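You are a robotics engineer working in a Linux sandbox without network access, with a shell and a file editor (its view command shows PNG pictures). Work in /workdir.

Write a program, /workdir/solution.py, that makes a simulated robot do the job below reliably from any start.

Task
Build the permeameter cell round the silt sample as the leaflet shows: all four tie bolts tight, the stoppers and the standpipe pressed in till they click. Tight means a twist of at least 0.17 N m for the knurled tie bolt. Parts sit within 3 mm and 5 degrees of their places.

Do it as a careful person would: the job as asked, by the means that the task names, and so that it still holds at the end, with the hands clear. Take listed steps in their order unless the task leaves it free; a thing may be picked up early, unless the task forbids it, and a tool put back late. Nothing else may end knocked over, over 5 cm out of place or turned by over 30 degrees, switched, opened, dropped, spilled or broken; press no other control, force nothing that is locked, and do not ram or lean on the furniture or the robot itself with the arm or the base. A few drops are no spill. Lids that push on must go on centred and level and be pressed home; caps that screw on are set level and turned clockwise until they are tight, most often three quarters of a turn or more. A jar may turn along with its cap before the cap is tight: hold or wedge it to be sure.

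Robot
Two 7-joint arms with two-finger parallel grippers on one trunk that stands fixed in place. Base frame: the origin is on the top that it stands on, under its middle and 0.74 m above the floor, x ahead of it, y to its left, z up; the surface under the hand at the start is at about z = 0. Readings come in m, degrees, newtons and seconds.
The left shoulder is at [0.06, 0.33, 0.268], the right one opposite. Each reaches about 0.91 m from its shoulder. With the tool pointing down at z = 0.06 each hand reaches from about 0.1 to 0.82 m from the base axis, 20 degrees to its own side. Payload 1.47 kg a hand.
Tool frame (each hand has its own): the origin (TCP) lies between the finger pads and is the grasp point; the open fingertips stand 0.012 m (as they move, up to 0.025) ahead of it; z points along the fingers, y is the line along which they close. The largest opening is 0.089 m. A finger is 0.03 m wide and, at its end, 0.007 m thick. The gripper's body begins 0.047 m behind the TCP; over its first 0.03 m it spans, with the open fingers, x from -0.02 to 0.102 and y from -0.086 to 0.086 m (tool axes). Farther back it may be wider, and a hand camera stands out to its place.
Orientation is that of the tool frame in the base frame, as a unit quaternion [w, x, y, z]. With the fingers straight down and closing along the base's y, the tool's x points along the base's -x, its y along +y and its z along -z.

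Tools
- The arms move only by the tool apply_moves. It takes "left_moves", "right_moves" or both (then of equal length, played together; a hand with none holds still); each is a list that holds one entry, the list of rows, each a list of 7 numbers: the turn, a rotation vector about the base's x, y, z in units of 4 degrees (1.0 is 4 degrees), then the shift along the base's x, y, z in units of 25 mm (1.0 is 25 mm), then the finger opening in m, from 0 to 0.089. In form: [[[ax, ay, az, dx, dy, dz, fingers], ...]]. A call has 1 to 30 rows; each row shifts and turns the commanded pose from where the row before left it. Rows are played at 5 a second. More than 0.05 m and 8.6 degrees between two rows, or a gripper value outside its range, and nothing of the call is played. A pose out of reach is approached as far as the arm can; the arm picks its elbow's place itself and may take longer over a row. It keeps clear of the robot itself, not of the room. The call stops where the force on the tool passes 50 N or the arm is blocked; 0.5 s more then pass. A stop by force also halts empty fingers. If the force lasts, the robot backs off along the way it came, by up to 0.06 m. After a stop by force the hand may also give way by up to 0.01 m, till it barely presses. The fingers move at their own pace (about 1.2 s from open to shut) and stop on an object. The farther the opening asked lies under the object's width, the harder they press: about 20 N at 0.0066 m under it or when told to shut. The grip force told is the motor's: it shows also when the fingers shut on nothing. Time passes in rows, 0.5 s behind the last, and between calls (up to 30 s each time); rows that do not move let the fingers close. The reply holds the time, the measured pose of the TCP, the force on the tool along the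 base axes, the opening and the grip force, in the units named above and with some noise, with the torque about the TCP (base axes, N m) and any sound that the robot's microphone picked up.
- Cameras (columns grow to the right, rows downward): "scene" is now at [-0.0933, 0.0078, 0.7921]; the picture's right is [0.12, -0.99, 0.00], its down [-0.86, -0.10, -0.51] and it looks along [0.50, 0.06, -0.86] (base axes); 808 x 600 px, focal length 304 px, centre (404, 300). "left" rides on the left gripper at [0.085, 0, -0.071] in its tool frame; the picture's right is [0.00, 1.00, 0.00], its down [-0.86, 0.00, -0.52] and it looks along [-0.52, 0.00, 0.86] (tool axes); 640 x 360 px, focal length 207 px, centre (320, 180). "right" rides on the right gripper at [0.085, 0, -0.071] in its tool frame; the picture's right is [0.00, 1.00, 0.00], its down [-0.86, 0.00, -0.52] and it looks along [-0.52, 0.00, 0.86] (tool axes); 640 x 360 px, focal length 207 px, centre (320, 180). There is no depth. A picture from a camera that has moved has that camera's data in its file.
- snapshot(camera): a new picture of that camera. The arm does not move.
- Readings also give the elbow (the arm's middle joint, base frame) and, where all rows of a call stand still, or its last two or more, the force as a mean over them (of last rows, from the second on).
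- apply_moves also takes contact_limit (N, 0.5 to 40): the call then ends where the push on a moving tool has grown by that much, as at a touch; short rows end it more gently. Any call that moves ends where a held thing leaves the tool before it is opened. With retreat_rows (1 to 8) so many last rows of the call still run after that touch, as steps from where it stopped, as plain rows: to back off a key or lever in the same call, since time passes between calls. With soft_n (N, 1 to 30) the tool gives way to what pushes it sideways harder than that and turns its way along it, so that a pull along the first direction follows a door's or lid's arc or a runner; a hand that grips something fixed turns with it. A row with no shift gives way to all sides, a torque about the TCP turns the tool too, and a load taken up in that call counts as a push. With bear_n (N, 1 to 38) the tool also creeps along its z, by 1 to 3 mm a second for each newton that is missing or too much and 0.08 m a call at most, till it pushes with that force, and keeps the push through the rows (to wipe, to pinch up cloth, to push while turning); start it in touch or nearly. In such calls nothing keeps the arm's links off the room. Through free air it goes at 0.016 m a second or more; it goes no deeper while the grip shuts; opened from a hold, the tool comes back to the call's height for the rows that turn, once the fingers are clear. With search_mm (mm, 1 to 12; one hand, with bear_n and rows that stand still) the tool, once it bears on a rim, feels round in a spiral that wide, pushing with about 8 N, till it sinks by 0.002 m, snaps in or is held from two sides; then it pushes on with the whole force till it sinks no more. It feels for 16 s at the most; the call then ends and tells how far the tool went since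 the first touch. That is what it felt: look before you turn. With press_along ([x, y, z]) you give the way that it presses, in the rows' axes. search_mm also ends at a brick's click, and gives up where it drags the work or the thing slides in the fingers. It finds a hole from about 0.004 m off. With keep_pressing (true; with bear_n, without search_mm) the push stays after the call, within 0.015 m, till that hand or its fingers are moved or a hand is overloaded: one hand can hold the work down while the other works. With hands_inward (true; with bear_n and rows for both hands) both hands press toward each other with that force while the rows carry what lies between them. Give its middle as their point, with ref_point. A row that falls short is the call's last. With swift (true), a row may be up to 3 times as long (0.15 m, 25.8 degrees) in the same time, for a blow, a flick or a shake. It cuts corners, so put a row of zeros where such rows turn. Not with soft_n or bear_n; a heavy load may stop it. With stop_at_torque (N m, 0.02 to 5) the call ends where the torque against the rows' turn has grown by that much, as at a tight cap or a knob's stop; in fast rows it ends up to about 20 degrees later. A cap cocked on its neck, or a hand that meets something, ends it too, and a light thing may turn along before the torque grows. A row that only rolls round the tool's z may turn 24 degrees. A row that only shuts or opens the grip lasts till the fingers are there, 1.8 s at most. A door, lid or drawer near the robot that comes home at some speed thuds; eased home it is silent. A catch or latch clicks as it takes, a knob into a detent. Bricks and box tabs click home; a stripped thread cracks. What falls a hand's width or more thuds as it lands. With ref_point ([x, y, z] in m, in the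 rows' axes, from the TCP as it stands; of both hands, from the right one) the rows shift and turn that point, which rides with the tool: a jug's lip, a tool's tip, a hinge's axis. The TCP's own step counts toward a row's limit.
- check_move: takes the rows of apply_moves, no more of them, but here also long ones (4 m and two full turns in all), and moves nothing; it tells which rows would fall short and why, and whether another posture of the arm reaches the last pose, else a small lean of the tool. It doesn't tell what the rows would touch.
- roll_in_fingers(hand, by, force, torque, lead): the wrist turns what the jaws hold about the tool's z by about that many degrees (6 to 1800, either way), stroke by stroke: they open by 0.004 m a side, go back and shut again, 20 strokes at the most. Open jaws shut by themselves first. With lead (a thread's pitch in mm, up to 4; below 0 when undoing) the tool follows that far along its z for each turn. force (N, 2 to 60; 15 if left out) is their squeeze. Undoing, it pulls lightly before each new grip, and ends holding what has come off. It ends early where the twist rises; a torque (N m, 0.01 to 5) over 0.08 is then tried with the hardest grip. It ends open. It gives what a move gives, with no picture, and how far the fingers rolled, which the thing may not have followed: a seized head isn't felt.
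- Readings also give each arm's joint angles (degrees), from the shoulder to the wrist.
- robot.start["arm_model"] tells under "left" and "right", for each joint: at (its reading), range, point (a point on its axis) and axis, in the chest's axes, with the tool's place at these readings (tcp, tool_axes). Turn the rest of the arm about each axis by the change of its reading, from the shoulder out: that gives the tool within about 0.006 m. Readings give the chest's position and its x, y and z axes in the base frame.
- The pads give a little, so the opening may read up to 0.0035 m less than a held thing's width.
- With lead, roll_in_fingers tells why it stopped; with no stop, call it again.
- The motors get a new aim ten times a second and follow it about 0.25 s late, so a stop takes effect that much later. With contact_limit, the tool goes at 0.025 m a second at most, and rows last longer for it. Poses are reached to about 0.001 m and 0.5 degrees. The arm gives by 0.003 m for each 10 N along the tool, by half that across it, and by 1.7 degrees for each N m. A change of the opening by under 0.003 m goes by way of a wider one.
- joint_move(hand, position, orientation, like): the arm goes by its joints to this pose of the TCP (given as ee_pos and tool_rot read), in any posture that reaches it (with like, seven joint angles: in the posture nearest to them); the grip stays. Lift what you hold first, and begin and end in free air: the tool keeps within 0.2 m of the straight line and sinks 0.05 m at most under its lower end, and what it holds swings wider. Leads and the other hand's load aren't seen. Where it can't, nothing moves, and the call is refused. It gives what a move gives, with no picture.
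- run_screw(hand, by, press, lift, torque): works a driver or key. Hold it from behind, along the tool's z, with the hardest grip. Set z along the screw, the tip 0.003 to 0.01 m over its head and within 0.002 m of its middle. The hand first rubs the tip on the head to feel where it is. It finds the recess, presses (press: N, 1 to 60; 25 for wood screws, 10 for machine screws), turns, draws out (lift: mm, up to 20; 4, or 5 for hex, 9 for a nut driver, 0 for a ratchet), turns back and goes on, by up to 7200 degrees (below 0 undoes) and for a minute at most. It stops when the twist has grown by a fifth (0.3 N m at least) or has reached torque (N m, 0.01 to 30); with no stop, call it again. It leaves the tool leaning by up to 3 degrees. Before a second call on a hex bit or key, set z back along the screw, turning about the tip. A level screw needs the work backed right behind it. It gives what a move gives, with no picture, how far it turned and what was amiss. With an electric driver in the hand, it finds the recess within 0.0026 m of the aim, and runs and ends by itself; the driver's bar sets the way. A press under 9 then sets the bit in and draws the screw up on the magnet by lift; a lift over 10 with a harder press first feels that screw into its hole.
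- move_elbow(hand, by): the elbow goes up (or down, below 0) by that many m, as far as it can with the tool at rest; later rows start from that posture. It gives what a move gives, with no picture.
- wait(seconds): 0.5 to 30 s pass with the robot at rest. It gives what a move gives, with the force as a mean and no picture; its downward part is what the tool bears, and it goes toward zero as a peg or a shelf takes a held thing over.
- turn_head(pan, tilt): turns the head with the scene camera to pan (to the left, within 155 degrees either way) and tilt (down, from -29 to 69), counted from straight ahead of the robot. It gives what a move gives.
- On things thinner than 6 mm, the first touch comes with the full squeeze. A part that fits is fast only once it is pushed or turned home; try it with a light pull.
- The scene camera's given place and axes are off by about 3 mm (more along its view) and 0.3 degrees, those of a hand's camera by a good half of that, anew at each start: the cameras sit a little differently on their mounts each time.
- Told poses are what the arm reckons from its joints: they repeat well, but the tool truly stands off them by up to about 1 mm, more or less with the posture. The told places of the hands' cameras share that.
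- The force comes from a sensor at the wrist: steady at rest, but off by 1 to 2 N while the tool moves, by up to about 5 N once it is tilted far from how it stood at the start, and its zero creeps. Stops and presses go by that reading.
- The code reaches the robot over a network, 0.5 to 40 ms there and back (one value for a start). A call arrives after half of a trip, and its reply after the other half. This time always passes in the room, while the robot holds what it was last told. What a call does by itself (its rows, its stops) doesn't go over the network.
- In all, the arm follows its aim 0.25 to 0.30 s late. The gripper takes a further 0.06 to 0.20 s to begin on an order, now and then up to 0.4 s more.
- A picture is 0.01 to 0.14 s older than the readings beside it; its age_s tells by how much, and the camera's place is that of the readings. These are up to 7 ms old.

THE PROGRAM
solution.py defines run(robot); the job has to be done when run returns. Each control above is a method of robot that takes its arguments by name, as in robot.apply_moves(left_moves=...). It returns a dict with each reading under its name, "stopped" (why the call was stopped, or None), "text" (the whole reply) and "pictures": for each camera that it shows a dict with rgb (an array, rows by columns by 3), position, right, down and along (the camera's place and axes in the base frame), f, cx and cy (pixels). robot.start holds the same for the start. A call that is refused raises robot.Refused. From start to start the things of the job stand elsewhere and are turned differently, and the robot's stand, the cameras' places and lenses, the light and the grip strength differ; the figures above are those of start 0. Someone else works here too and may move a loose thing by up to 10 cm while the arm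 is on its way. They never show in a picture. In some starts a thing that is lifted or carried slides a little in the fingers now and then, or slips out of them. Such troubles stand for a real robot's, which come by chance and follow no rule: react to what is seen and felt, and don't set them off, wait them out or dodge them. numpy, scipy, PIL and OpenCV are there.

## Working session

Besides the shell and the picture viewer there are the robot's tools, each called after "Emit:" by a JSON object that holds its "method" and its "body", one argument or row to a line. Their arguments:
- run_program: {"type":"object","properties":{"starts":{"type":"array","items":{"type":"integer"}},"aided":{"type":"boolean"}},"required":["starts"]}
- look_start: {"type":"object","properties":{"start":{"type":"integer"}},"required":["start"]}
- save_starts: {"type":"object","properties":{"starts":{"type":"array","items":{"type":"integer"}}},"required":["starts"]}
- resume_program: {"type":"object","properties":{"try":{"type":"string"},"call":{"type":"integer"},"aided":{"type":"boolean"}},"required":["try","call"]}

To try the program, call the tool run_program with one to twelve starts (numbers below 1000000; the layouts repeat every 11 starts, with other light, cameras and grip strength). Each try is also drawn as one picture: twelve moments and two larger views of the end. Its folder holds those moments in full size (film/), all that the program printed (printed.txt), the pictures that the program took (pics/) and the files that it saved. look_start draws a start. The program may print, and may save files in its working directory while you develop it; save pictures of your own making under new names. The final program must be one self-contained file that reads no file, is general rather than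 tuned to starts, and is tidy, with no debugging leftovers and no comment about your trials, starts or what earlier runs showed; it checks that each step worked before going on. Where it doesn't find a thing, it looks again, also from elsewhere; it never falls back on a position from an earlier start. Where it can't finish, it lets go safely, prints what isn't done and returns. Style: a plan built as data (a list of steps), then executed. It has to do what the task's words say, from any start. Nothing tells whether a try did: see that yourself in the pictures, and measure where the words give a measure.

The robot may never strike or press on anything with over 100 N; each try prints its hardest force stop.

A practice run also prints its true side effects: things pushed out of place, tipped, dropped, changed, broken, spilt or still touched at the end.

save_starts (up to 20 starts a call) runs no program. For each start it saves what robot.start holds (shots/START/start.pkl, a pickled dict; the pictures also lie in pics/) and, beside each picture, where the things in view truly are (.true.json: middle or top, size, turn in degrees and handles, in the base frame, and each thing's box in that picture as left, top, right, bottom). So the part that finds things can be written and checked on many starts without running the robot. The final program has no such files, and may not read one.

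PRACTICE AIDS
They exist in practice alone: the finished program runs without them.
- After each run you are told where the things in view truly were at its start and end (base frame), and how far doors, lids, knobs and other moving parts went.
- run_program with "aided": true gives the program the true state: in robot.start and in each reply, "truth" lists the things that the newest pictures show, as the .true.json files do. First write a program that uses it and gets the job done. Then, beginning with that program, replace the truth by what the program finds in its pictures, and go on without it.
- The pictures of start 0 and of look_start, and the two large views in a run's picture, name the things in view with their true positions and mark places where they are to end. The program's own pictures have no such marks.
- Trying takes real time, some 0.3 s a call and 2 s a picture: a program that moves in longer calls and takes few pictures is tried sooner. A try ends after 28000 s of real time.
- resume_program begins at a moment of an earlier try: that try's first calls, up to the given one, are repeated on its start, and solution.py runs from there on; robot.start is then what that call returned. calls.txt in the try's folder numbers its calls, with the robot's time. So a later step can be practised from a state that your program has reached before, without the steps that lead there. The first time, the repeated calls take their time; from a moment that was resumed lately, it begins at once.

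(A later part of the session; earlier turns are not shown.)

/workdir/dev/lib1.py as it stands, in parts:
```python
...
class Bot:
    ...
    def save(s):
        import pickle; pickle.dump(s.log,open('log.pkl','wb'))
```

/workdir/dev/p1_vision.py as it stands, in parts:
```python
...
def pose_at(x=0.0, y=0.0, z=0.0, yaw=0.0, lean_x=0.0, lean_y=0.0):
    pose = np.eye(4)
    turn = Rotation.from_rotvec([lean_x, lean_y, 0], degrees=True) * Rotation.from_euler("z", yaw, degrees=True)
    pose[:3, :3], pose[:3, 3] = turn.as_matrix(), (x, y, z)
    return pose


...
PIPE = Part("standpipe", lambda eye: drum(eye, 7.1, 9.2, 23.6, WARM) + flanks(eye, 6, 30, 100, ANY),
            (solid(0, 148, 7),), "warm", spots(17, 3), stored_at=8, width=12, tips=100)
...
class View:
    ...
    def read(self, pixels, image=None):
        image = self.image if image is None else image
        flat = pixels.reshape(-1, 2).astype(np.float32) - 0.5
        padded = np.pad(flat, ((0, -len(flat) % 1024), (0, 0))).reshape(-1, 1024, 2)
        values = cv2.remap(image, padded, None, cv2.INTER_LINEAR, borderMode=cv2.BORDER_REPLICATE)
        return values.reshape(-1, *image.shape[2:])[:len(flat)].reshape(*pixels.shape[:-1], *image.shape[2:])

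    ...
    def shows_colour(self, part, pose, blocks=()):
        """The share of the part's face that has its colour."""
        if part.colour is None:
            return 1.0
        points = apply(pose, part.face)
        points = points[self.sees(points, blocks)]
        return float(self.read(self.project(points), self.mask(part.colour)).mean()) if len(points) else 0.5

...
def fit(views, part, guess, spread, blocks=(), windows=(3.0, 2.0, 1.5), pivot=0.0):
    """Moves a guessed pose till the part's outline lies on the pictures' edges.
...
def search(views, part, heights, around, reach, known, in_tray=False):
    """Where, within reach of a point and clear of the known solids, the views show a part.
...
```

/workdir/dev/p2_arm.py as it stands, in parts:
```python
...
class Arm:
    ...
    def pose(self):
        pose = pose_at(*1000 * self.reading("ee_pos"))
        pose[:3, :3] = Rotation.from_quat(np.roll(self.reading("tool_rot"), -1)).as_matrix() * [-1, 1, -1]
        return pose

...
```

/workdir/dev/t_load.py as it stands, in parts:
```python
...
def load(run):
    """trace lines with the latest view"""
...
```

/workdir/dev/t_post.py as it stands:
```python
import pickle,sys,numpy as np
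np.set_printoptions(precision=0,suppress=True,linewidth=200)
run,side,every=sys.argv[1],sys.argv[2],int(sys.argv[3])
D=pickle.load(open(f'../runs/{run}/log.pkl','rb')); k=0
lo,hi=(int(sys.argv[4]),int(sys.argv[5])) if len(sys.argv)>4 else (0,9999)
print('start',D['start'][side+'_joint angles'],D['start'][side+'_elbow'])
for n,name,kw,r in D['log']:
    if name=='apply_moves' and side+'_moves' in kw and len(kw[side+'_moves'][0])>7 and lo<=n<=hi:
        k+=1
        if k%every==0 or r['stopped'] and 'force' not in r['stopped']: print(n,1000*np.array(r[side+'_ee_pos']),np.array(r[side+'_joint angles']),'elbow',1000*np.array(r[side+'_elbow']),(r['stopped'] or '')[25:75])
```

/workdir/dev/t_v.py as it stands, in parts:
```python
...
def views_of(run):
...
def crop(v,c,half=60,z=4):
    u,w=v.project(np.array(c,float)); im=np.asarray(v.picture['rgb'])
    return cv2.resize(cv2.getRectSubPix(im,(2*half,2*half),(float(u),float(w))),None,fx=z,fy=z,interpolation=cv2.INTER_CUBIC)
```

```bash
cd /workdir/dev; cat > t_pipe.py <<'E'
exec(open('t_v.py').read())
run=sys.argv[1]
view,ns,base=views_of(run)
print(ns[:20])
vs=[view(n) for n in ns[6:12]]
for t in vs[0].truth:
    if 'pipe' in str(t): print(t)
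for vv in (vs[:3],vs[3:]):
    for t in vv[0].truth:
        if t.get('name')=='standpipe': c=1000*np.array(t.get('middle') or t.get('top'))
    mid=np.array([470,base[1,3]+(280 if vv[0].eye[1]>base[1,3] else -280)])
    print(mid,[(round(s,2),p[:3,3]) for s,p in search(vv,PIPE,[8],mid,240,[],in_tray=True)])
E
python3 t_pipe.py 022_start52; sed -n 19,33p ../runs/022_start52/trace.txt | cut -c1-200
```

```text
[4, 6, 8, 11, 13, 15, 17, 19, 21, 24, 26, 28, 31, 33, 35, 38, 43, 46, 51, 58]
[470.   195.41] [(np.float64(0.68), array([426.62, 328.29,   8.  ])), (np.float64(0.68), array([574.79, 291.18,   8.  ])), (np.float64(0.67), array([573.6 , 241.25,   8.  ])), (np.float64(0.53), array([573.8 , 268.22,   8.  ])), (np.float64(0.16), array([245.22, 230.23,   8.  ])), (np.float64(0.04), array([430.66, 316.95,   8.  ])), (0.0, array([252.05, 201.17,   8.  ]))]
[ 470.   -364.59] [(np.float64(0.48), array([ 597.55, -314.88,    8.  ])), (np.float64(0.47), array([ 598.82, -416.3 ,    8.  ])), (np.float64(0.45), array([ 581.32, -413.31,    8.  ])), (np.float64(0.36), array([ 590.57, -386.63,    8.  ])), (np.float64(0.35), array([ 598.45, -287.48,    8.  ])), (np.float64(0.33), array([ 602.53, -387.61,    8.  ])), (np.float64(0.32), array([ 579.7 , -315.65,    8.  ])), (np.float64(0.3), array([ 407.09, -301.83,    8.  ])), (np.float64(0.29), array([ 409.98, -314.55,    8.  ])), (np.float64(0.27), array([ 607.92, -296.76,    8.  ])), (np.float64(0.26), array([ 609.46, -398.7 ,    8.  ])), (np.float64(0.24), array([ 419.89, -272.49,    8.  ])), (np.float64(0.16), array([ 445.48, -287.02,    8.  ])), (np.float64(0.16), array([ 385.02, -286.47,    8.  ])), (np.float64(0.15), array([ 444.51, -298.69,    8.  ]))]
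   # STEP find the parts
16 t53 l apply 19  [561.3, 155.6, 220.1, 180.3, -0.3, -0.1] F [-0.4, 0.2, 0.2] Tz 0.0 w 88.7 g 0.1 
17 snap left pic 7
18 t56 l apply 10  [499.2, 259.7, 220.0, 180.2, -0.3, -0.1] F [-0.2, 0.4, 0.0] Tz 0.0 w 88.7 g 0.1 
19 snap left pic 8
20 t58 l apply 10  [385.0, 201.1, 220.3, 179.9, -0.3, 0.0] F [0.4, 0.3, 0.3] Tz 0.0 w 88.7 g 0.0 
21 snap left pic 9
22 t61 l apply 11  [480.0, 245.4, 330.1, 179.9, 0.1, 0.1] F [-0.1, 0.0, 0.0] Tz 0.0 w 88.7 g 0.0 
23 t64 r apply 12  [560.6, -324.6, 219.6, 179.9, -0.0, -0.2] F [-0.2, -0.2, -0.1] Tz 0.0 w 88.7 g 0.0 
24 snap right pic 10
25 t67 r apply 10  [500.3, -429.5, 220.3, 179.8, 0.1, -0.2] F [0.0, -0.1, -0.1] Tz 0.0 w 88.7 g 0.0 
26 snap right pic 11
27 t69 r apply 10  [387.7, -371.0, 220.7, 180.3, -0.0, 0.1] F [0.0, -0.3, 0.1] Tz 0.0 w 88.7 g 0.1 
28 snap right pic 12
   #    found head plate 0.9 [575.34 264.98] 3.0
```

```bash
cd /workdir/runs; grep -h 'found standpipe' 0{19,20,21,22}_*/trace.txt | awk '{print $4}' | sort -n | tr '\n' ' '; echo; for p in 'rubber gasket' 'cell spring' 'cell collar' 'head plate' 'sample ring' 'porous stone' 'bolt bush' 'tie bolt'; do echo "$p: $(grep -h "found $p" 0{19,20,21,22}_*/trace.txt | awk '{print $5}' | sort -n | head -14 | tr '\n' ' ')"; done; grep -h 'found stopper' 0{19,20,21,22}_*/trace.txt | awk '{print $4}' | sort -n | head -12| tr '\n' ' '; echo; grep -l 'look for' 0{19,20,21,22}_*/trace.txt | while read f; do n=$(grep -n 'STEP lay the lower' $f | head -1 | cut -d: -f1); head -$n $f | grep 'look for' | cut -c1-60 | sed "s|^|$f |"; done
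cd ../dev; cat > t_tmp.py <<'E'
exec(open('t_v.py').read())
view,ns,base=views_of('022_start52')
ims=[]
for n in (17,19,21):
    v=view(n); ims.append(crop(v,(426.6,328.3,70),90,3))
    f=fit([v],PIPE,pose_at(426.6,328.3,8),(2,2,.15,0,0,0),(),(2.0,1.5)); print(f.match,f.seen,f.pose[:3,3],v.shows_colour(PIPE,f.pose))
from PIL import Image
Image.fromarray(np.hstack(ims)).save('/tmp/a.png')
E
python3 t_tmp.py
```

```text
0.7 0.75 0.78 0.81 0.82 0.83 0.85 0.86 0.86 0.86 0.87 0.87 0.88 0.88 0.89 0.89 0.89 0.9 0.9 0.9 0.91 0.91 0.91 0.91 0.92 0.92 0.93 0.95 0.97 0.97 0.97 0.98 0.98 0.98 0.98 0.98 0.99 
rubber gasket: 0.69 0.71 0.75 0.76 0.76 0.76 0.76 0.77 0.77 0.77 0.77 0.77 0.77 0.77 
cell spring: 0.76 0.79 0.81 0.82 0.83 0.84 0.84 0.85 0.86 0.86 0.86 0.86 0.87 0.87 
cell collar: 0.74 0.77 0.78 0.78 0.78 0.79 0.79 0.8 0.8 0.8 0.81 0.81 0.81 0.81 
head plate: 0.83 0.84 0.85 0.86 0.86 0.86 0.87 0.87 0.87 0.87 0.87 0.87 0.87 0.88 
sample ring: 0.74 0.75 0.76 0.85 0.86 0.87 0.88 0.88 0.89 0.89 0.89 0.9 0.9 0.9 
porous stone: 0.82 0.83 0.84 0.87 0.89 0.89 0.9 0.94 0.94 0.94 0.96 0.96 0.97 0.98 
bolt bush: 0.8 0.8 0.81 0.81 0.81 0.82 0.82 0.82 0.82 0.82 0.82 0.82 0.82 0.83 
tie bolt: 0.77 0.81 0.81 0.82 0.82 0.83 0.83 0.84 0.84 0.84 0.84 0.85 0.86 0.86 
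1.0 1.0 1.0 1.0 1.0 1.0 1.0 1.0 1.0 1.0 1.0 1.0 
021_start30/trace.txt    # look for rubber gasket [470.   195.46] [(np.float32(0.4
021_start30/trace.txt    # look for rubber gasket [ 470.   -364.54] [(np.float32(0
022_start52/trace.txt    # look for standpipe [470.   195.41] [(np.float32(0.47), 
0.9473684210526315 0.6785714285714286 [426.92 328.38   8.  ] 1.0
0.8214285714285714 1.0 [426.32 328.38   8.  ] 1.0
0.5357142857142857 1.0 [426.59 328.04   8.  ] 1.0
```

View /tmp/a.png

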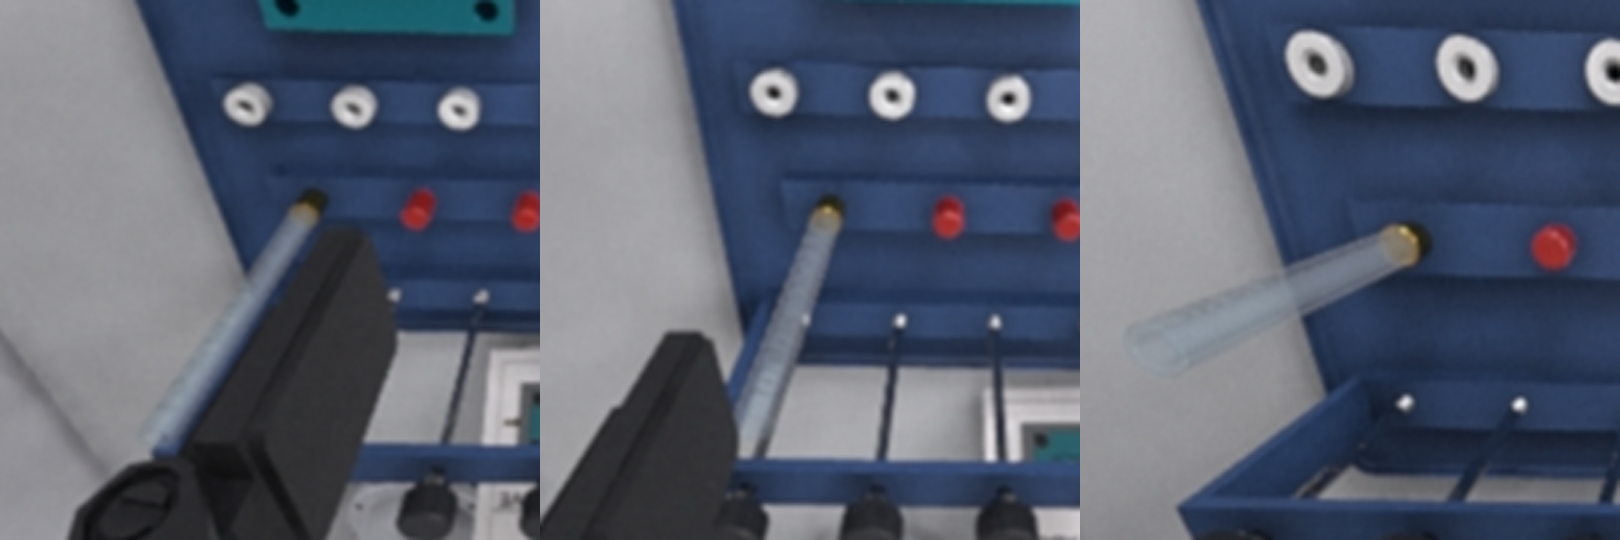

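```bash
cd /workdir/runs; for d in 01[0-9]_* 020_* 022_*; do [ -s $d/printed.txt ] && grep -v 'cell is built' $d/printed.txt | cut -c1-130 | head -3 | sed "s|^|$d: |"; done | head -90
```

```text
010_start4: ['stopped', 'time_s', 'left_ee_pos', 'left_tool_rot', 'left_force', 'left_mean force', 'left_wrist_torque', 'left_gripper_width', 
010_start4: 33.0 [-0.1  0.  -0.1] [ 0.   -0.02  0.  ] 56.800000000000004 11.1 None
010_start4: 33.9 [0.1 0.  0. ] [0.   0.03 0.  ] 56.800000000000004 11.2 None
011_start4: deep [ 512.95 -349.57   11.94] touch False
011_start4:    26.5 [-0.1  0.1  0.5] 57.6 13.7
011_start4:    28.5 [ 0.2 -0.1  0.2] 56.099999999999994 7.2 stopped in row 4 (right hand): the held thing left the tool; the commanded pose is
012_start4: wall [ 512.94 -349.64   11.95] touch False
012_start4:    36.7 [ 0.   0.  -0.1] 11.700000000000001 13.6
012_start4:    38.7 [0.1 0.  0.1] 11.700000000000001 13.8 None
013_start4: [ 0.13 -0.75 -5.18  0.31 -0.01 -0.  ] [403.93 -74.89   0.    85.01   0.     0.  ]
013_start4: [ 0.6   0.7   0.77  0.14  0.03 -0.  ] [403.72 -74.68   0.    85.03   0.     0.  ]
013_start4: porous stone seen [ 591.   -348.04    4.     90.  ] 1.0 1.0 call 17
014_start4: head plate seen [584.68 193.28   3.85  90.04] 1.0 0.77 call 3
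014_start4:  touch False width 22.0 held [  0.08  -0.   -41.95 179.71   0.24  -0.08]
014_start4:  width 22.0 [-0.2 -0.1 -3.2]
015_start4: z0 188.0
015_start4: bear 188.0 [-1.8  4.   5.1]
015_start4: 186.4 [373.6  -26.   186.4    0.11   0.34  -0.46] 37.6 [-0.5 -0.1  0. ] [ 0.   -0.07  0.  ] 338.0 ['fingers rolled: 720.0', 'strok
016_start4: [1 297 7] stroke 200 [ 0.3 -0.7 -0.8 -0.  -0.  -0.1] [-0.4  0.2 -0.1] 31.7 []
016_start4: [2 305 22] stroke 300 [-0.2 -1.2 -0.7  0.1  0.2 -0.2] [-0.2  0.5  0.2] 31.7 []
016_start4: [3 312 39] stroke 300 [-0.1 -0.3 -1.1  0.1  0.1  0.1] [-0.2  0.4 -0.1] 31.7 []
018_start22: put a gasket round the lower stone: the right hand did not arrive (stopped in row 8 (right hand): the held thing left the tool; th
018_start22: put a gasket round the lower stone: the fingers met something on their way round the rubber gasket
018_start22: put a gasket round the lower stone: the rubber gasket is not where it was
018_start23: lay the upper stone on the sample: the porous stone does not go down to its seat
018_start23: lay the upper stone on the sample: the porous stone does not go down to its seat
018_start23: put a gasket round the upper stone: the fingers did not get the rubber gasket
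018_start27: put a gasket round the lower stone: the fingers did not get the rubber gasket
018_start28: lay the lower stone on the base: the porous stone does not go down to its seat
018_start28: put the head plate on: the head plate is not where it was
018_start28: set in bush 1: the fingers met something on their way round the bolt bush
019_start22: put in bolt 2: the left hand did not arrive (out of reach)
019_start22: put in bolt 2: the left hand did not arrive (out of reach)
019_start22: put in bolt 2: the left hand did not arrive (out of reach)
019_start23: stand the spring: the right hand did not arrive (stopped in row 8 (right hand): the held thing left the tool; the commanded pose i
019_start23: stand the spring: the cell spring slipped out of the fingers
019_start23: stand the spring: the fingers met something on their way round the cell spring
019_start29: lay the lower stone: the right hand did not arrive (stopped in row 11 (right hand): the held thing left the tool; the commanded po
019_start29: put on the collar: the right hand did not arrive (stopped in row 8 (right hand): the held thing left the tool; the commanded pose 
019_start30: put in bolt 3: the left hand did not arrive (stopped in row 21 (left hand): the arm was blocked (forearm on something outside); th
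019_start30: put in bolt 3: the left hand did not arrive (stopped in row 4 (left hand): the arm was blocked (forearm on something outside); the
019_start30: put in bolt 3: the left hand did not arrive (stopped in row 4 (left hand): the arm was blocked (forearm on something outside); the
019_start31: start bolt 2: the stroke was stopped (stopped in row 28 (left hand): the arm was blocked (upper arm on something outside); the com
019_start31: press in the standpipe: the left hand did not arrive (stopped in row 11 (left hand): the arm was blocked (forearm on something out
019_start31: press in the standpipe: the left hand did not arrive (stopped in row 5 (left hand): the arm was blocked (forearm on something outs
019_start33: lay the lower stone: the right hand did not arrive (stopped in row 14 (right hand): the held thing left the tool; the commanded po
019_start33: lay the upper stone: the porous stone is not where it was
019_start33: lay the upper stone: no porous stone is to be seen
019_start34: put in bolt 3: the left hand did not arrive (stopped in row 28 (left hand): the arm was blocked (forearm on something outside); th
019_start35: put in bolt 3: the left hand did not arrive (stopped in row 24 (left hand): the arm was blocked (forearm on something outside); th
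019_start35: put in bolt 3: the left hand did not arrive (stopped in row 4 (left hand): the arm was blocked (forearm on something outside); the
019_start35: put in bolt 3: the left hand did not arrive (stopped in row 5 (left hand): the arm was blocked; the commanded pose is now the meas
019_start38: put on the collar: the cell collar is not where it was
020_start30: porous stone 18 [ 587. -299.   11.] 0
020_start30: rubber gasket 100 [ 500. -319.   18.] 23
020_start30: sample ring 18 [ 435. -249.   37.] 11
020_start33: porous stone the fingers did not get the porous stone
020_start33: rubber gasket 100 [ 540. -249.   11.] 9
020_start33: sample ring 70 [ 448. -295.   32.] 0
020_start35: porous stone 18 [ 562. -218.   13.] 19
020_start35: rubber gasket 100 [ 528. -300.   13.] 14
020_start35: sample ring 70 [ 467. -175.   27.] 90
020_start36: porous stone 18 [ 563. -100.   14.] 11
020_start36: rubber gasket 18 [472.  18.  28.] 31
020_start36: sample ring 70 [ 474. -121.   31.] 90
020_start38: porous stone the right hand did not arrive (out of reach)
020_start38: rubber gasket 70 [495.  35.  13.] 167
020_start38: sample ring 18 [445.  61.  34.] 16
020_start39: porous stone 18 [530. -15.  19.] 41
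020_start39: rubber gasket 18 [513. -96.  13.] 22
020_start39: sample ring 18 [331.  -1.  27.] 90
020_start40: porous stone 18 [ 497. -146.    7.] 0
020_start40: rubber gasket 100 [ 525. -133.   11.] 163
020_start40: sample ring 18 [ 427. -189.   36.] 23
020_start42: porous stone 18 [ 468. -104.   19.] 42
020_start42: rubber gasket 18 [ 480. -113.   20.] 40
020_start42: sample ring 18 [ 419. -184.   35.] 18
022_start49: lay the upper stone: the fingers did not get the porous stone
022_start49: lay the upper stone: the porous stone is not where it was
022_start52: press in the standpipe: the left hand did not arrive (out of reach)
022_start52: press in the standpipe: the left hand did not arrive (stopped in row 8 (left hand): the force on the tool passed its limit at 50 N
022_start52: press in the standpipe: the left hand did not arrive (stopped in row 2 (left hand): the force on the tool passed its limit at 50 N
022_start55: stand the spring: the cell spring is not where it was
022_start55: start bolt 2: the stroke was stopped (stopped in row 20 (left hand): the arm was blocked (upper arm on something outside); the com
```

```bash
cd /workdir/dev; grep -n -E 'leant|blocked|joint|STEP (put in|start|snug|draw|tighten)|calibrated' ../runs/022_start55/trace.txt | cut -c1-330; python3 t_post.py 022_start55 left 1 225 330 | cut -c1-160 | head -70
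```

```text
5:4 t15 r joint  {'position': [0.480512, -0.4177686520919904, 0.329704], 'orientation': [0.0, 1.0, 5.053215498074303e-16, 0.0], 'like': [11.789440120197948, -10.740881847526998, 0.0, 110.3, 0.0, 78.17982481709555, 11.789440120197948]} [480.4, -417.5, 329.6, 179.9, -0.1, 0.0] F [0.0, -0.1, -0.2] Tz -0.01 w 88.7 g 0.1 
12:   # calibrated right [ 1.03  0.07  3.13  0.17  0.07 -0.  ] [479.93 -89.06   0.   106.42   0.     0.  ]
20:   # calibrated left [ 0.08 -1.05 -2.1   0.01 -0.12 -0.01] [480.03 -88.29   0.   106.57   0.     0.  ]
212:139 t257 r joint  {'position': [0.3867392876572244, -0.3762756728881338, 0.24480000000000002], 'orientation': [0.0, 1.0, 5.053215498074303e-16, 0.0], 'like': [8.061115744460206, -28.939806281562692, 0.0, 140.2, 0.0, 66.85681769203705, 8.061115744460206]} [387.0, -376.1, 244.8, 179.9, 0.2, -0.0] F [0.0, 0.3, -0.6] Tz 0.0 w 46
396:   # STEP put in bolt 1
415:   # STEP start bolt 1
420:276 t481 l joint  {'position': [0.434612924013121, -0.05548859860350155, 0.262788], 'orientation': [0.0, 1.0, -6.123233995736766e-17, -0.0], 'like': [45.81974278012376, 11.247420988008969, 0.0, 96.3, 0.0, 71.00407463489401, 45.81974278012376]} [434.4, -55.4, 262.9, 180.0, 0.0, 0.1] F [0.2, 0.6, 0.0] Tz 0.0 w 31.6 g 0.1 
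431:   # STEP put in bolt 2
454:   # STEP start bolt 2
457:304 t565 l apply 20  [526.8, -124.0, 188.7, 349.9, 0.0, -0.8] F [0.1, 0.2, -0.4] Tz 0.0 w 31.6 g 0.0 the left upper arm leant on something, up to 55 N| hardest press of base, trunk or arm so far: 55 N| stops so far: 1| stopped in row 20 (left hand): the arm was blocked (upper arm on somet
458:305 t567 l apply 1  [526.6, -124.5, 189.2, 349.9, 0.0, -0.9] F [0.0, 0.0, -0.2] Tz 0.0 w 36.4 g 0.1 the left upper arm leant on something, up to 43 N| hardest press of base, trunk or arm so far: 55 N| stops so far: 1
459:   # TROUBLE the stroke was stopped (stopped in row 20 (left hand): the arm was blocked (upper arm on something outside); the commanded pose is now the measured one)
460:306 t568 l apply 4  [526.6, -124.5, 189.3, 349.9, 0.0, -0.9] F [0.1, -0.2, -0.3] Tz 0.0 w 36.4 g 0.1 the left upper arm leant on something, up to 41 N| hardest press of base, trunk or arm so far: 55 N| stops so far: 1
461:307 t570 l apply 2  [526.8, -123.3, 209.2, 350.0, 0.0, -0.9] F [0.1, 0.0, -0.2] Tz 0.0 w 36.4 g 0.0 the left upper arm leant on something, up to 41 N| hardest press of base, trunk or arm so far: 55 N| stops so far: 1
462:   # STEP start bolt 2
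463:308 t571 l apply 2  [526.9, -123.7, 263.7, 350.0, -0.1, -0.8] F [0.4, 0.1, -0.1] Tz 0.0 w 36.4 g 0.0 the left upper arm leant on something, up to 29 N| hardest press of base, trunk or arm so far: 55 N| stops so far: 1
464:309 t575 l joint  {'position': [0.5047330767833254, -0.10198667851548006, 0.26376], 'orientation': [0.0, 1.0, -6.123233995736766e-17, -0.0], 'like': [44.16705039425131, 22.147069953158148, 0.0, 53.9, 0.0, 64.20720325271331, 44.16705039425131]} [504.6, -102.0, 263.5, 179.9, 0.1, 0.1] F [0.2, 0.0, -0.2] Tz 0.0 w 36.4 g 0.0 the
476:   # STEP put in bolt 3
498:   # STEP start bolt 3
501:337 t666 l apply 20  [461.8, -143.7, 187.7, 332.6, 0.2, -0.1] F [0.2, 0.0, -0.4] Tz 0.0 w 31.6 g 0.1 the left upper arm leant on something, up to 28 N| hardest press of base, trunk or arm so far: 55 N| stops so far: 1
502:338 t668 l apply 2  [462.2, -143.3, 261.6, 332.6, 0.0, -0.0] F [0.3, -0.1, -0.7] Tz 0.01 w 31.6 g 0.1 the left upper arm leant on something, up to 27 N| hardest press of base, trunk or arm so far: 55 N| stops so far: 1
503:339 t673 l joint  {'position': [0.4612027568617818, -0.1426905413550243, 0.2616], 'orientation': [0.0, 1.0, -6.123233995736766e-17, -0.0], 'like': [49.676598792672074, 17.63316607359607, 0.0, 67.3, 0.0, 65.46513627394707, 49.676598792672074]} [461.8, -143.1, 261.2, 180.1, -0.0, 0.1] F [0.3, 0.0, -0.5] Tz 0.0 w 31.6 g 0.0 har
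514:   # STEP put in bolt 4
536:   # STEP start bolt 4
539:366 t756 l apply 20  [499.1, -34.8, 186.9, 342.8, -0.2, -0.3] F [0.2, -0.4, 0.0] Tz 0.01 w 31.6 g 0.0 the left upper arm leant on something, up to 6 N| hardest press of base, trunk or arm so far: 55 N| stops so far: 1
540:367 t757 l apply 2  [499.7, -34.9, 262.8, 343.0, -0.1, -0.2] F [0.3, -0.1, -0.3] Tz 0.0 w 31.6 g 0.1 the left upper arm leant on something, up to 5 N| hardest press of base, trunk or arm so far: 55 N| stops so far: 1
541:368 t761 l joint  {'position': [0.4995589357499592, -0.03494757015373962, 0.26290800000000003], 'orientation': [0.0, 1.0, -6.123233995736766e-17, -0.0], 'like': [39.70144374736819, 9.849349741567815, 0.0, 85.0, 0.0, 64.82545532839282, 39.70144374736819]} [499.9, -35.2, 263.0, 180.1, 0.1, -0.1] F [0.2, -0.4, -0.3] Tz 0.01 w 3
552:   # STEP snug bolt 1
557:   # STEP snug bolt 2
561:   # STEP snug bolt 3
566:   # STEP snug bolt 4
571:   # STEP draw down bolt 1
575:   # STEP draw down bolt 2
579:   # STEP draw down bolt 3
583:   # STEP draw down bolt 4
587:   # STEP tighten the bolts
601:415 t977 l joint  {'position': [0.46074, -0.14176, 0.25798000000000004], 'orientation': [0.0, 1.0, -6.123233995736766e-17, -0.0], 'like': [49.653518470816145, 25.60206176173296, 0.0, 70.6, 0.0, 74.08727500025078, 49.653518470816145]} [460.9, -141.8, 258.3, 179.8, 0.0, 0.2] F [0.5, -0.3, 0.1] Tz 0.02 w 37.7 g 0.0 hardest pres
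start [38.6, -24.9, -17.9, 126.6, -7.6, 77.4, -156.0] [0.009, 0.3909, 0.555]
231 [ 460. -144.  192.] [ 42.  32.  11.  80.  -6.  69. 128.] elbow [201. 191. 491.] 
245 [494. 259.  93.] [  9.   6.   1. 134.  -0.  40.  17.] elbow [144. 317. 553.] 
252 [502. -36. 192.] [32. 22. 10. 95. -4. 63. 65.] elbow [188. 241. 521.] 
260 [356.  97. 217.] [ 32. -24.  10. 145.  -5.  50.  44.] elbow [ -8. 361. 556.] 
267 [430. -56. 327.] [ 32.   6.  20.  96. -13.  72.  62.] elbow [117. 274. 555.] 
270 [430. -57. 188.] [ 32.  11.  19. 113. -18.  51.  68.] elbow [139. 261. 547.] and): the force on the tool changed by as much as 
274 [435. -56. 187.] [   6.   20.   45.  104.  -16.   62. -140.] elbow [192. 279. 530.] 
279 [436. -56. 186.] [  26.   16.   22.  105.   -7.   60. -144.] elbow [167. 257. 536.] 
280 [434. -56. 186.] [  24.   16.   25.  105.   -8.   61. -147.] elbow [170. 258. 535.] 
281 [435. -56. 185.] [  25.   16.   23.  105.   -7.   60. -148.] elbow [168. 257. 536.] 
282 [435. -56. 184.] [  23.   17.   26.  105.   -9.   60. -147.] elbow [171. 259. 535.] 
286 [368. 115. 214.] [ 13. -21.  26. 140.  -1.  57.  39.] elbow [ -6. 321. 558.] 
287 [355. 146. 216.] [  7. -30.  29. 145.   3.  57.  69.] elbow [-48. 317. 545.] 
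296 [ 523. -124.  327.] [ 27.  36.  38.  59. -32.  86.  66.] elbow [229. 209. 481.] 
300 [ 522. -123.  188.] [ 21.  37.  37.  82. -35.  65.  73.] elbow [243. 225. 478.] and): the force on the tool changed by as much as 
304 [ 527. -124.  189.] [  10.   56.   66.   67.  -50.   85. -123.] elbow [303. 240. 415.] and): the arm was blocked (upper arm on something 
312 [ 526. -124.  187.] [  28.   41.   26.   69.  -18.   74. -137.] elbow [251. 203. 458.] 
313 [ 526. -125.  186.] [  27.   42.   28.   68.  -19.   74. -147.] elbow [254. 204. 455.] 
314 [ 526. -124.  185.] [  27.   42.   28.   69.  -19.   74. -148.] elbow [254. 205. 456.] 
315 [ 526. -124.  184.] [  26.   42.   29.   69.  -20.   74. -147.] elbow [255. 205. 455.] 
316 [ 525. -124.  184.] [  26.   42.   29.   69.  -20.   74. -147.] elbow [255. 206. 456.] 
320 [400. 122. 214.] [ 22. -12.  13. 131.  -7.  62.  40.] elbow [ 48. 322. 565.] 
321 [359. 201. 217.] [ 13. -28.  16. 145.  -5.  63.  97.] elbow [-32. 337. 551.] 
329 [ 456. -145.  327.] [ 33.  29.  32.  67. -27.  85.  78.] elbow [196. 207. 503.] 
```

```bash
cd /workdir/dev; cat > t_tmp.py <<'E'
import pickle,sys,re,numpy as np,glob
np.set_printoptions(precision=0,suppress=True,linewidth=200)
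for f in sorted(glob.glob('../runs/022_start*/log.pkl')):
    D=pickle.load(open(f,'rb')); low={'left':[], 'right':[]}
    for n,name,kw,r in D['log']:
        if name=='snapshot': continue
        h = kw.get('hand') or ('left' if 'left_moves' in kw else 'right')
        m=re.search(r'leant on something, up to (\d+)',r['text'])
        e=1000*np.array(r[h+'_elbow'])
        if m: print(f[8:19],n,name,m.group(1),'N',e,np.array(r[h+'_joint angles']))
        else: low[h].append((e[2],n,name[:5],e,np.array(r[h+'_joint angles'])))
    for h in low: print('   lowest free',f[8:19],h,*sorted(low[h],key=lambda t:t[0])[0][1:])
E
python3 t_tmp.py; grep -n -A12 'look for rubber' ../runs/021_start30/trace.txt | head -40 | cut -c1-260
```

```text
022_start44 257 apply_moves 46 N [304. 241. 413.] [   9.   56.   66.   66.  -50.   85. -137.]
022_start44 258 apply_moves 46 N [287. 218. 426.] [  15.   53.   66.   54.  -47.   95. -141.]
022_start44 259 joint_move 11 N [189. 183. 492.] [ 52.  31. -11.  69.   6.  80.  41.]
022_start44 287 apply_moves 15 N [285. 248. 445.] [   9.   48.   64.   79.  -43.   79. -133.]
022_start44 288 apply_moves 15 N [269. 236. 458.] [  12.   45.   65.   68.  -40.   88. -136.]
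022_start44 316 apply_moves 10 N [283. 335. 465.] [ -14.   45.   74.   94.  -44.   76. -130.]
022_start44 317 apply_moves 9 N [266. 325. 482.] [ -13.   41.   76.   86.  -40.   84. -133.]
   lowest free 022_start44 left 357 roll_ [269. 219. 448.] [  20.   45.   40.   69.  -28.   76. -162.]
   lowest free 022_start44 right 81 apply [ 249. -287.  494.] [ 20.  31. -28. 114.  23.  40. -30.]
   lowest free 022_start45 left 355 apply [249. 224. 473.] [  22.   38.   30.   77.  -19.   71. -141.]
   lowest free 022_start45 right 33 apply [ 245. -275.  495.] [ 20.  30. -14. 112.  11.  39.  -8.]
   lowest free 022_start46 left 309 apply [ 17. 100. 452.] [-67. -50.  98. 103.  45.  65.  27.]
   lowest free 022_start46 right 32 apply [ 246. -270.  493.] [ 24.  32. -23. 112.  19.  40. -18.]
   lowest free 022_start47 left 333 apply [-12. 173. 510.] [-48. -36.  82. 128.  35.  53.  22.]
   lowest free 022_start47 right 56 apply [ 234. -206.  476.] [ 32.  36.  14.  97. -11.  48. -24.]
   lowest free 022_start48 left 143 apply [238. 283. 502.] [ 15.  28.  -0. 111.   0.  41. 105.]
   lowest free 022_start48 right 32 apply [ 240. -267.  497.] [ 23.  30. -15. 113.  11.  39.  -6.]
   lowest free 022_start49 left 321 apply [-48. 168. 493.] [-44. -46.  52. 136.  36.  67.  -3.]
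   lowest free 022_start49 right 45 apply [ 227. -145.  431.] [ 47.  47.   4.  79.  -4.  54. 142.]
   lowest free 022_start50 left 226 apply [-60. 561. 412.] [ 52. -65. -66. 148. -45.  76. -70.]
   lowest free 022_start50 right 33 apply [ 253. -265.  485.] [ 19.  33.  -3. 106.   2.  41.   8.]
   lowest free 022_start52 left 322 apply [ -2. 115. 464.] [-60. -46. 100. 104.  41.  64.  36.]
   lowest free 022_start52 right 97 apply [ 248. -343.  498.] [ -2.  29.  -6. 113.   5.  38. -19.]
022_start55 304 apply_moves 55 N [303. 240. 415.] [  10.   56.   66.   67.  -50.   85. -123.]
022_start55 305 apply_moves 43 N [303. 240. 415.] [  10.   56.   66.   66.  -50.   85. -123.]
022_start55 306 apply_moves 41 N [303. 240. 415.] [  10.   56.   66.   66.  -50.   85. -123.]
022_start55 307 apply_moves 41 N [298. 237. 420.] [  10.   55.   66.   64.  -49.   87. -124.]
022_start55 308 apply_moves 29 N [285. 218. 428.] [  16.   53.   65.   54.  -47.   94. -127.]
022_start55 309 joint_move 8 N [194. 190. 494.] [48. 30. -5. 70.  3. 80. 43.]
022_start55 337 apply_moves 28 N [292. 247. 435.] [   8.   52.   68.   77.  -47.   82. -133.]
022_start55 338 apply_moves 27 N [275. 235. 450.] [  12.   48.   68.   67.  -44.   90. -136.]
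022_start55 366 apply_moves 6 N [281. 331. 468.] [ -13.   44.   72.   94.  -44.   75. -131.]
022_start55 367 apply_moves 5 N [268. 323. 481.] [ -12.   41.   76.   85.  -40.   84. -133.]
   lowest free 022_start55 left 303 apply [266. 213. 448.] [ 22.  44.  38.  67. -26.  76.  65.]
   lowest free 022_start55 right 35 apply [ 244. -282.  498.] [ 19.  30. -15. 113.  12.  38. -12.]
46:   # look for rubber gasket [470.   195.46] [(np.float32(0.4), array([302.  , 255.46,  39.  ]), 90), (np.float32(0.36), array([323.  , 204.46,  24.27]), 45), (np.float32(0.35), array([339.42, 159.54,  29.44]), 68), (np.float32(0.34), array([323.  , 189.46, 
47-29 t102 r apply 11  [479.9, -414.0, 330.0, 180.1, 0.1, 0.0] F [-0.2, 0.1, -0.2] Tz 0.0 w 88.8 g 0.0 
48-30 t106 l apply 18  [374.1, 226.4, 180.2, 104.7, -0.1, -0.1] F [0.1, -0.2, 0.0] Tz 0.01 w 88.8 g 0.1 
49-31 snap left pic 13
50-32 t110 l apply 15  [375.2, 234.4, 180.3, 179.9, -0.1, 0.0] F [0.2, -0.1, 0.1] Tz 0.0 w 88.8 g 0.1 
51-33 snap left pic 14
52-34 t114 l apply 15  [377.5, 238.9, 179.7, 254.8, -0.2, 0.0] F [-0.2, 0.0, 0.0] Tz 0.0 w 88.8 g 0.0 
53-35 snap left pic 15
54-   # pinned rubber gasket [(np.float32(0.25), array([293.18, 268.62,  23.1 ]), 17), (np.float32(0.23), array([291.89, 243.58,  22.86]), 6), (np.float32(0.21), array([289.29, 246.75,  40.83]), 89)]
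55-   # PIN False [302.   255.46  39.  ] 90 true (array([ 510., -301.,   15.]), 0)
56-36 t124 l apply 24  [356.8, 183.9, 125.7, 105.0, -0.1, 0.1] F [-0.1, 0.2, 0.0] Tz 0.0 w 88.8 g 0.1 
57-37 snap left pic 16
58-38 t127 l apply 15  [359.3, 191.3, 185.7, 180.1, 0.0, -0.0] F [0.0, 0.3, -0.2] Tz 0.0 w 88.8 g 0.1 
--
72:   # look for rubber gasket [ 470.   -364.54] [(np.float32(0.58), array([ 512.58, -404.54,   12.77]), 4), (np.float32(0.5), array([ 509.73, -300.06,   13.79]), 1), (np.float32(0.49), array([ 509.72, -300.  ,   13.74]), 2), (np.float32(0.49), array([ 509.73,
73-48 t173 l apply 19  [479.2, 246.1, 330.4, 180.0, -0.1, 0.1] F [-0.1, 0.0, 0.0] Tz -0.01 w 88.8 g 0.0 
74-49 t178 r apply 20  [510.9, -305.2, 95.0, 105.0, -0.0, 0.2] F [-0.3, 0.1, -0.1] Tz 0.01 w 88.8 g 0.0 
75-50 snap right pic 22
76-51 t181 r apply 15  [514.7, -300.8, 95.4, 180.0, -0.1, 0.1] F [-0.6, 0.1, 0.1] Tz 0.01 w 88.8 g 0.1 
77-52 snap right pic 23
78-53 t185 r apply 15  [510.9, -294.6, 94.9, 254.9, -0.1, -0.1] F [-0.2, 0.0, -0.2] Tz 0.0 w 88.8 g 0.0 
79-54 snap right pic 24
80-   # pinned rubber gasket [(np.float32(0.6), array([ 508.98, -300.26,   13.34]), 1), (np.float32(0.53), array([ 508.91, -299.88,   14.2 ]), 8), (np.float32(0.43), array([ 509.31, -299.99,   16.29]), 16)]
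81-   # levelled [np.float32(0.58332664), np.float32(0.6046384)] 12 [ 508.95 -300.26   15.84] 0.7689489512057743
82-   # PIN True [ 509.17 -300.2    14.5 ] 0 true (array([ 510., -301.,   15.]), 0)
83-   # STEP lay the lower stone
84-55 t193 r apply 15  [588.5, -298.5, 84.8, 187.6, 0.2, 0.4] F [-0.4, 0.1, -0.3] Tz 0.01 w 56.0 g 0.1 
--
404:   # look for rubber gasket [ 481.52 -247.29] [(np.float32(0.76), array([ 485.1 , -245.73,   10.13]), 13), (np.float32(0.76), array([ 485.1 , -245.73,   10.14]), 13), (np.float32(0.76), array([ 485.01, -245.6 ,   10.11]), 12), (np.float32(0.53), array([448
405-282 t601 r apply 18  [486.8, -251.7, 91.2, 105.1, 0.2, 0.0] F [-0.3, 0.1, -0.7] Tz 0.01 w 18.5 g 0.1 
406-283 snap right pic 86
407-284 t605 r apply 16  [490.8, -245.6, 91.8, 179.8, 0.2, 0.1] F [-0.6, 0.2, -0.8] Tz 0.01 w 18.5 g 0.1 
408-285 snap right pic 87
409-286 t609 r apply 16  [486.0, -240.8, 91.4, 255.0, 0.2, 0.1] F [-0.4, 0.3, -0.6] Tz 0.01 w 18.5 g 0.1 
410-287 snap right pic 88
411-   # pinned rubber gasket [(np.float32(0.64), array([ 484.36, -245.45,   10.19]), 10), (np.float32(0.51), array([ 484.43, -242.09,   10.08]), 1), (np.float32(0.5), array([ 481.87, -242.94,   10.37]), 9)]
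412-   # levelled [np.float32(0.43185416), np.float32(0.6395208)] 12 [ 484.36 -245.89   12.65] 10.347272552714694
413-   # PIN True [ 484.36 -245.45   10.19] 10 true (array([ 485., -246.,   11.]), 10)
414-288 t617 r apply 16  [484.9, -222.3, 87.0, 180.1, 0.1, 0.0] F [-0.4, 0.3, -0.8] Tz 0.01 w 24.4 g 0.0 
415-289 t617 r apply 1  [484.4, -222.6, 51.3, 180.1, 0.1, 0.0] F [-0.6, -0.1, -0.9] Tz 0.01 w 24.4 g 0.0 
```

```bash
cd /workdir/dev; cat > t_seq.py <<'E'
import pickle,sys,numpy as np
np.set_printoptions(precision=0,suppress=True,linewidth=200)
run,lo,hi=sys.argv[1],int(sys.argv[2]),int(sys.argv[3])
D=pickle.load(open(f'../runs/{run}/log.pkl','rb'))
for n,name,kw,r in D['log']:
    if name!='snapshot' and lo<=n<=hi:
        h = kw.get('hand') or ('left' if 'left_moves' in kw else 'right')
        print(n,h[0],name[:5],len(kw.get(h+'_moves',[[]])[0]),1000*np.array(r[h+'_ee_pos']),np.array(r[h+'_joint angles']),'elbow',1000*np.array(r[h+'_elbow']))
E
python3 t_seq.py 022_start46 285 322; python3 t_seq.py 022_start50 218 232; grep -n -B1 -A3 '^30[0-9] ' ../runs/022_start46/trace.txt | grep STEP
```

```text
285 l apply 28 [552. -38. 189.] [ -1.  33.  51.  93. -40.  62.  70.] elbow [249. 292. 495.]
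286 l apply 1 [552. -37. 190.] [ -1.  33.  51.  93. -40.  62.  69.] elbow [249. 291. 495.]
287 l apply 2 [551. -37. 264.] [  0.  30.  52.  85. -35.  72.  65.] elbow [232. 288. 507.]
288 l joint 0 [551. -38. 264.] [36. 29.  1. 72. -0. 79. 37.] elbow [211. 219. 499.]
289 l apply 4 [556. -35. 217.] [36. 30.  1. 78. -0. 72. 37.] elbow [215. 218. 496.]
290 l apply 6 [556. -36. 188.] [36. 31.  1. 82. -0. 68. 37.] elbow [218. 216. 493.]
291 l apply 21 [556. -36. 187.] [  14.   34.   31.   81.  -18.   70. -137.] elbow [250. 256. 485.]
292 l apply 29 [556. -36. 186.] [  12.   35.   34.   81.  -20.   70. -147.] elbow [253. 259. 483.]
293 l apply 29 [556. -36. 186.] [  12.   35.   34.   81.  -20.   70. -148.] elbow [253. 260. 483.]
294 l apply 29 [556. -36. 184.] [  12.   35.   34.   82.  -20.   69. -148.] elbow [253. 260. 484.]
295 l apply 29 [556. -36. 184.] [  12.   35.   34.   82.  -20.   69. -148.] elbow [253. 260. 483.]
296 l apply 6 [556. -36. 213.] [  12.   34.   34.   78.  -19.   74. -148.] elbow [249. 258. 486.]
297 l apply 4 [556. -36. 199.] [  12.   35.   34.   79.  -20.   72. -148.] elbow [252. 258. 484.]
298 l apply 1 [556. -37. 210.] [  12.   34.   34.   78.  -20.   74. -148.] elbow [250. 258. 486.]
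299 l apply 20 [361. 367. 217.] [ -25.  -31.    9.  147.   17.   68. -115.] elbow [-33. 278. 546.]
301 l apply 1 [360. 367. 185.] [ -24.  -29.    9.  151.   18.   62. -116.] elbow [-24. 283. 550.]
302 l apply 5 [360. 367. 162.] [ -24.  -27.    9.  153.   18.   58. -117.] elbow [-15. 288. 553.]
303 l apply 1 [360. 367. 162.] [ -24.  -27.    9.  153.   18.   58. -117.] elbow [-15. 288. 553.]
305 l apply 3 [360. 368. 186.] [ -26.  -29.   10.  151.   18.   63. -116.] elbow [-24. 280. 549.]
306 l apply 23 [445. -83. 327.] [-69. -43.  89.  86.  37.  83.  31.] elbow [ 36. 124. 481.]
308 l apply 1 [446. -82. 322.] [-69. -44.  90.  87.  37.  82.  31.] elbow [ 35. 123. 480.]
309 l apply 28 [446. -83. 188.] [-67. -50.  98. 103.  45.  65.  27.] elbow [ 17. 100. 452.]
310 l apply 1 [446. -82. 188.] [-66. -50.  97. 103.  45.  65.  27.] elbow [ 17. 100. 452.]
311 l apply 2 [446. -82. 264.] [-66. -46.  92.  96.  40.  74.  30.] elbow [ 23. 115. 471.]
312 l joint 0 [446. -82. 264.] [46. 17.  1. 89. -0. 74. 47.] elbow [155. 230. 532.]
313 l apply 4 [452. -81. 217.] [45. 19.  1. 94. -0. 67. 47.] elbow [162. 225. 527.]
314 l apply 6 [452. -81. 188.] [45. 21.  1. 96. -1. 63. 47.] elbow [167. 220. 523.]
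315 l apply 21 [452. -81. 186.] [  22.   23.   29.   97.  -12.   63. -140.] elbow [197. 249. 520.]
316 l apply 29 [452. -81. 187.] [  21.   23.   29.   97.  -12.   64. -148.] elbow [197. 248. 519.]
317 l apply 29 [452. -81. 186.] [  22.   23.   29.   97.  -12.   63. -148.] elbow [196. 249. 520.]
318 l apply 29 [452. -81. 185.] [  21.   23.   29.   97.  -12.   63. -148.] elbow [198. 248. 519.]
319 l apply 29 [452. -81. 183.] [  21.   23.   29.   97.  -12.   63. -148.] elbow [197. 249. 519.]
320 l apply 6 [452. -81. 214.] [  21.   22.   30.   94.  -12.   67. -148.] elbow [191. 251. 523.]
321 l apply 4 [453. -81. 199.] [  21.   22.   30.   96.  -12.   65. -148.] elbow [194. 250. 521.]
322 l apply 1 [452. -81. 211.] [  21.   22.   30.   94.  -12.   67. -148.] elbow [192. 251. 523.]
218 l apply 1 [433.  26. 172.] [ 73.   7. -35. 120.   5.  55.  43.] elbow [112. 265. 554.]
219 l apply 5 [434.  27. 217.] [ 73.   3. -34. 116.   2.  62.  45.] elbow [106. 281. 558.]
221 l apply 19 [357. 416. 216.] [ 53. -65. -59. 142. -39.  83. -70.] elbow [-58. 558. 419.]
223 l apply 1 [355. 416. 185.] [ 52. -64. -63. 145. -42.  79. -71.] elbow [-61. 558. 416.]
224 l apply 1 [355. 416. 185.] [ 52. -65. -63. 145. -42.  79. -71.] elbow [-61. 558. 416.]
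225 l apply 1 [355. 414. 185.] [ 52. -64. -62. 145. -42.  79. -71.] elbow [-61. 558. 416.]
226 l apply 5 [354. 414. 162.] [ 52. -65. -66. 148. -45.  76. -70.] elbow [-60. 561. 412.]
227 l apply 1 [355. 414. 162.] [ 52. -65. -66. 148. -45.  76. -70.] elbow [-60. 561. 412.]
229 l apply 3 [355. 414. 186.] [ 52. -65. -62. 145. -42.  79. -70.] elbow [-61. 559. 416.]
230 l apply 24 [487.  -9. 327.] [ 69.   3. -31. 101.   2.  64.  -0.] elbow [108. 282. 558.]
232 l apply 1 [487.  -8. 322.] [ 69.   3. -31. 102.   2.  63.  -0.] elbow [107. 283. 558.]
468-   # STEP start bolt 4
```

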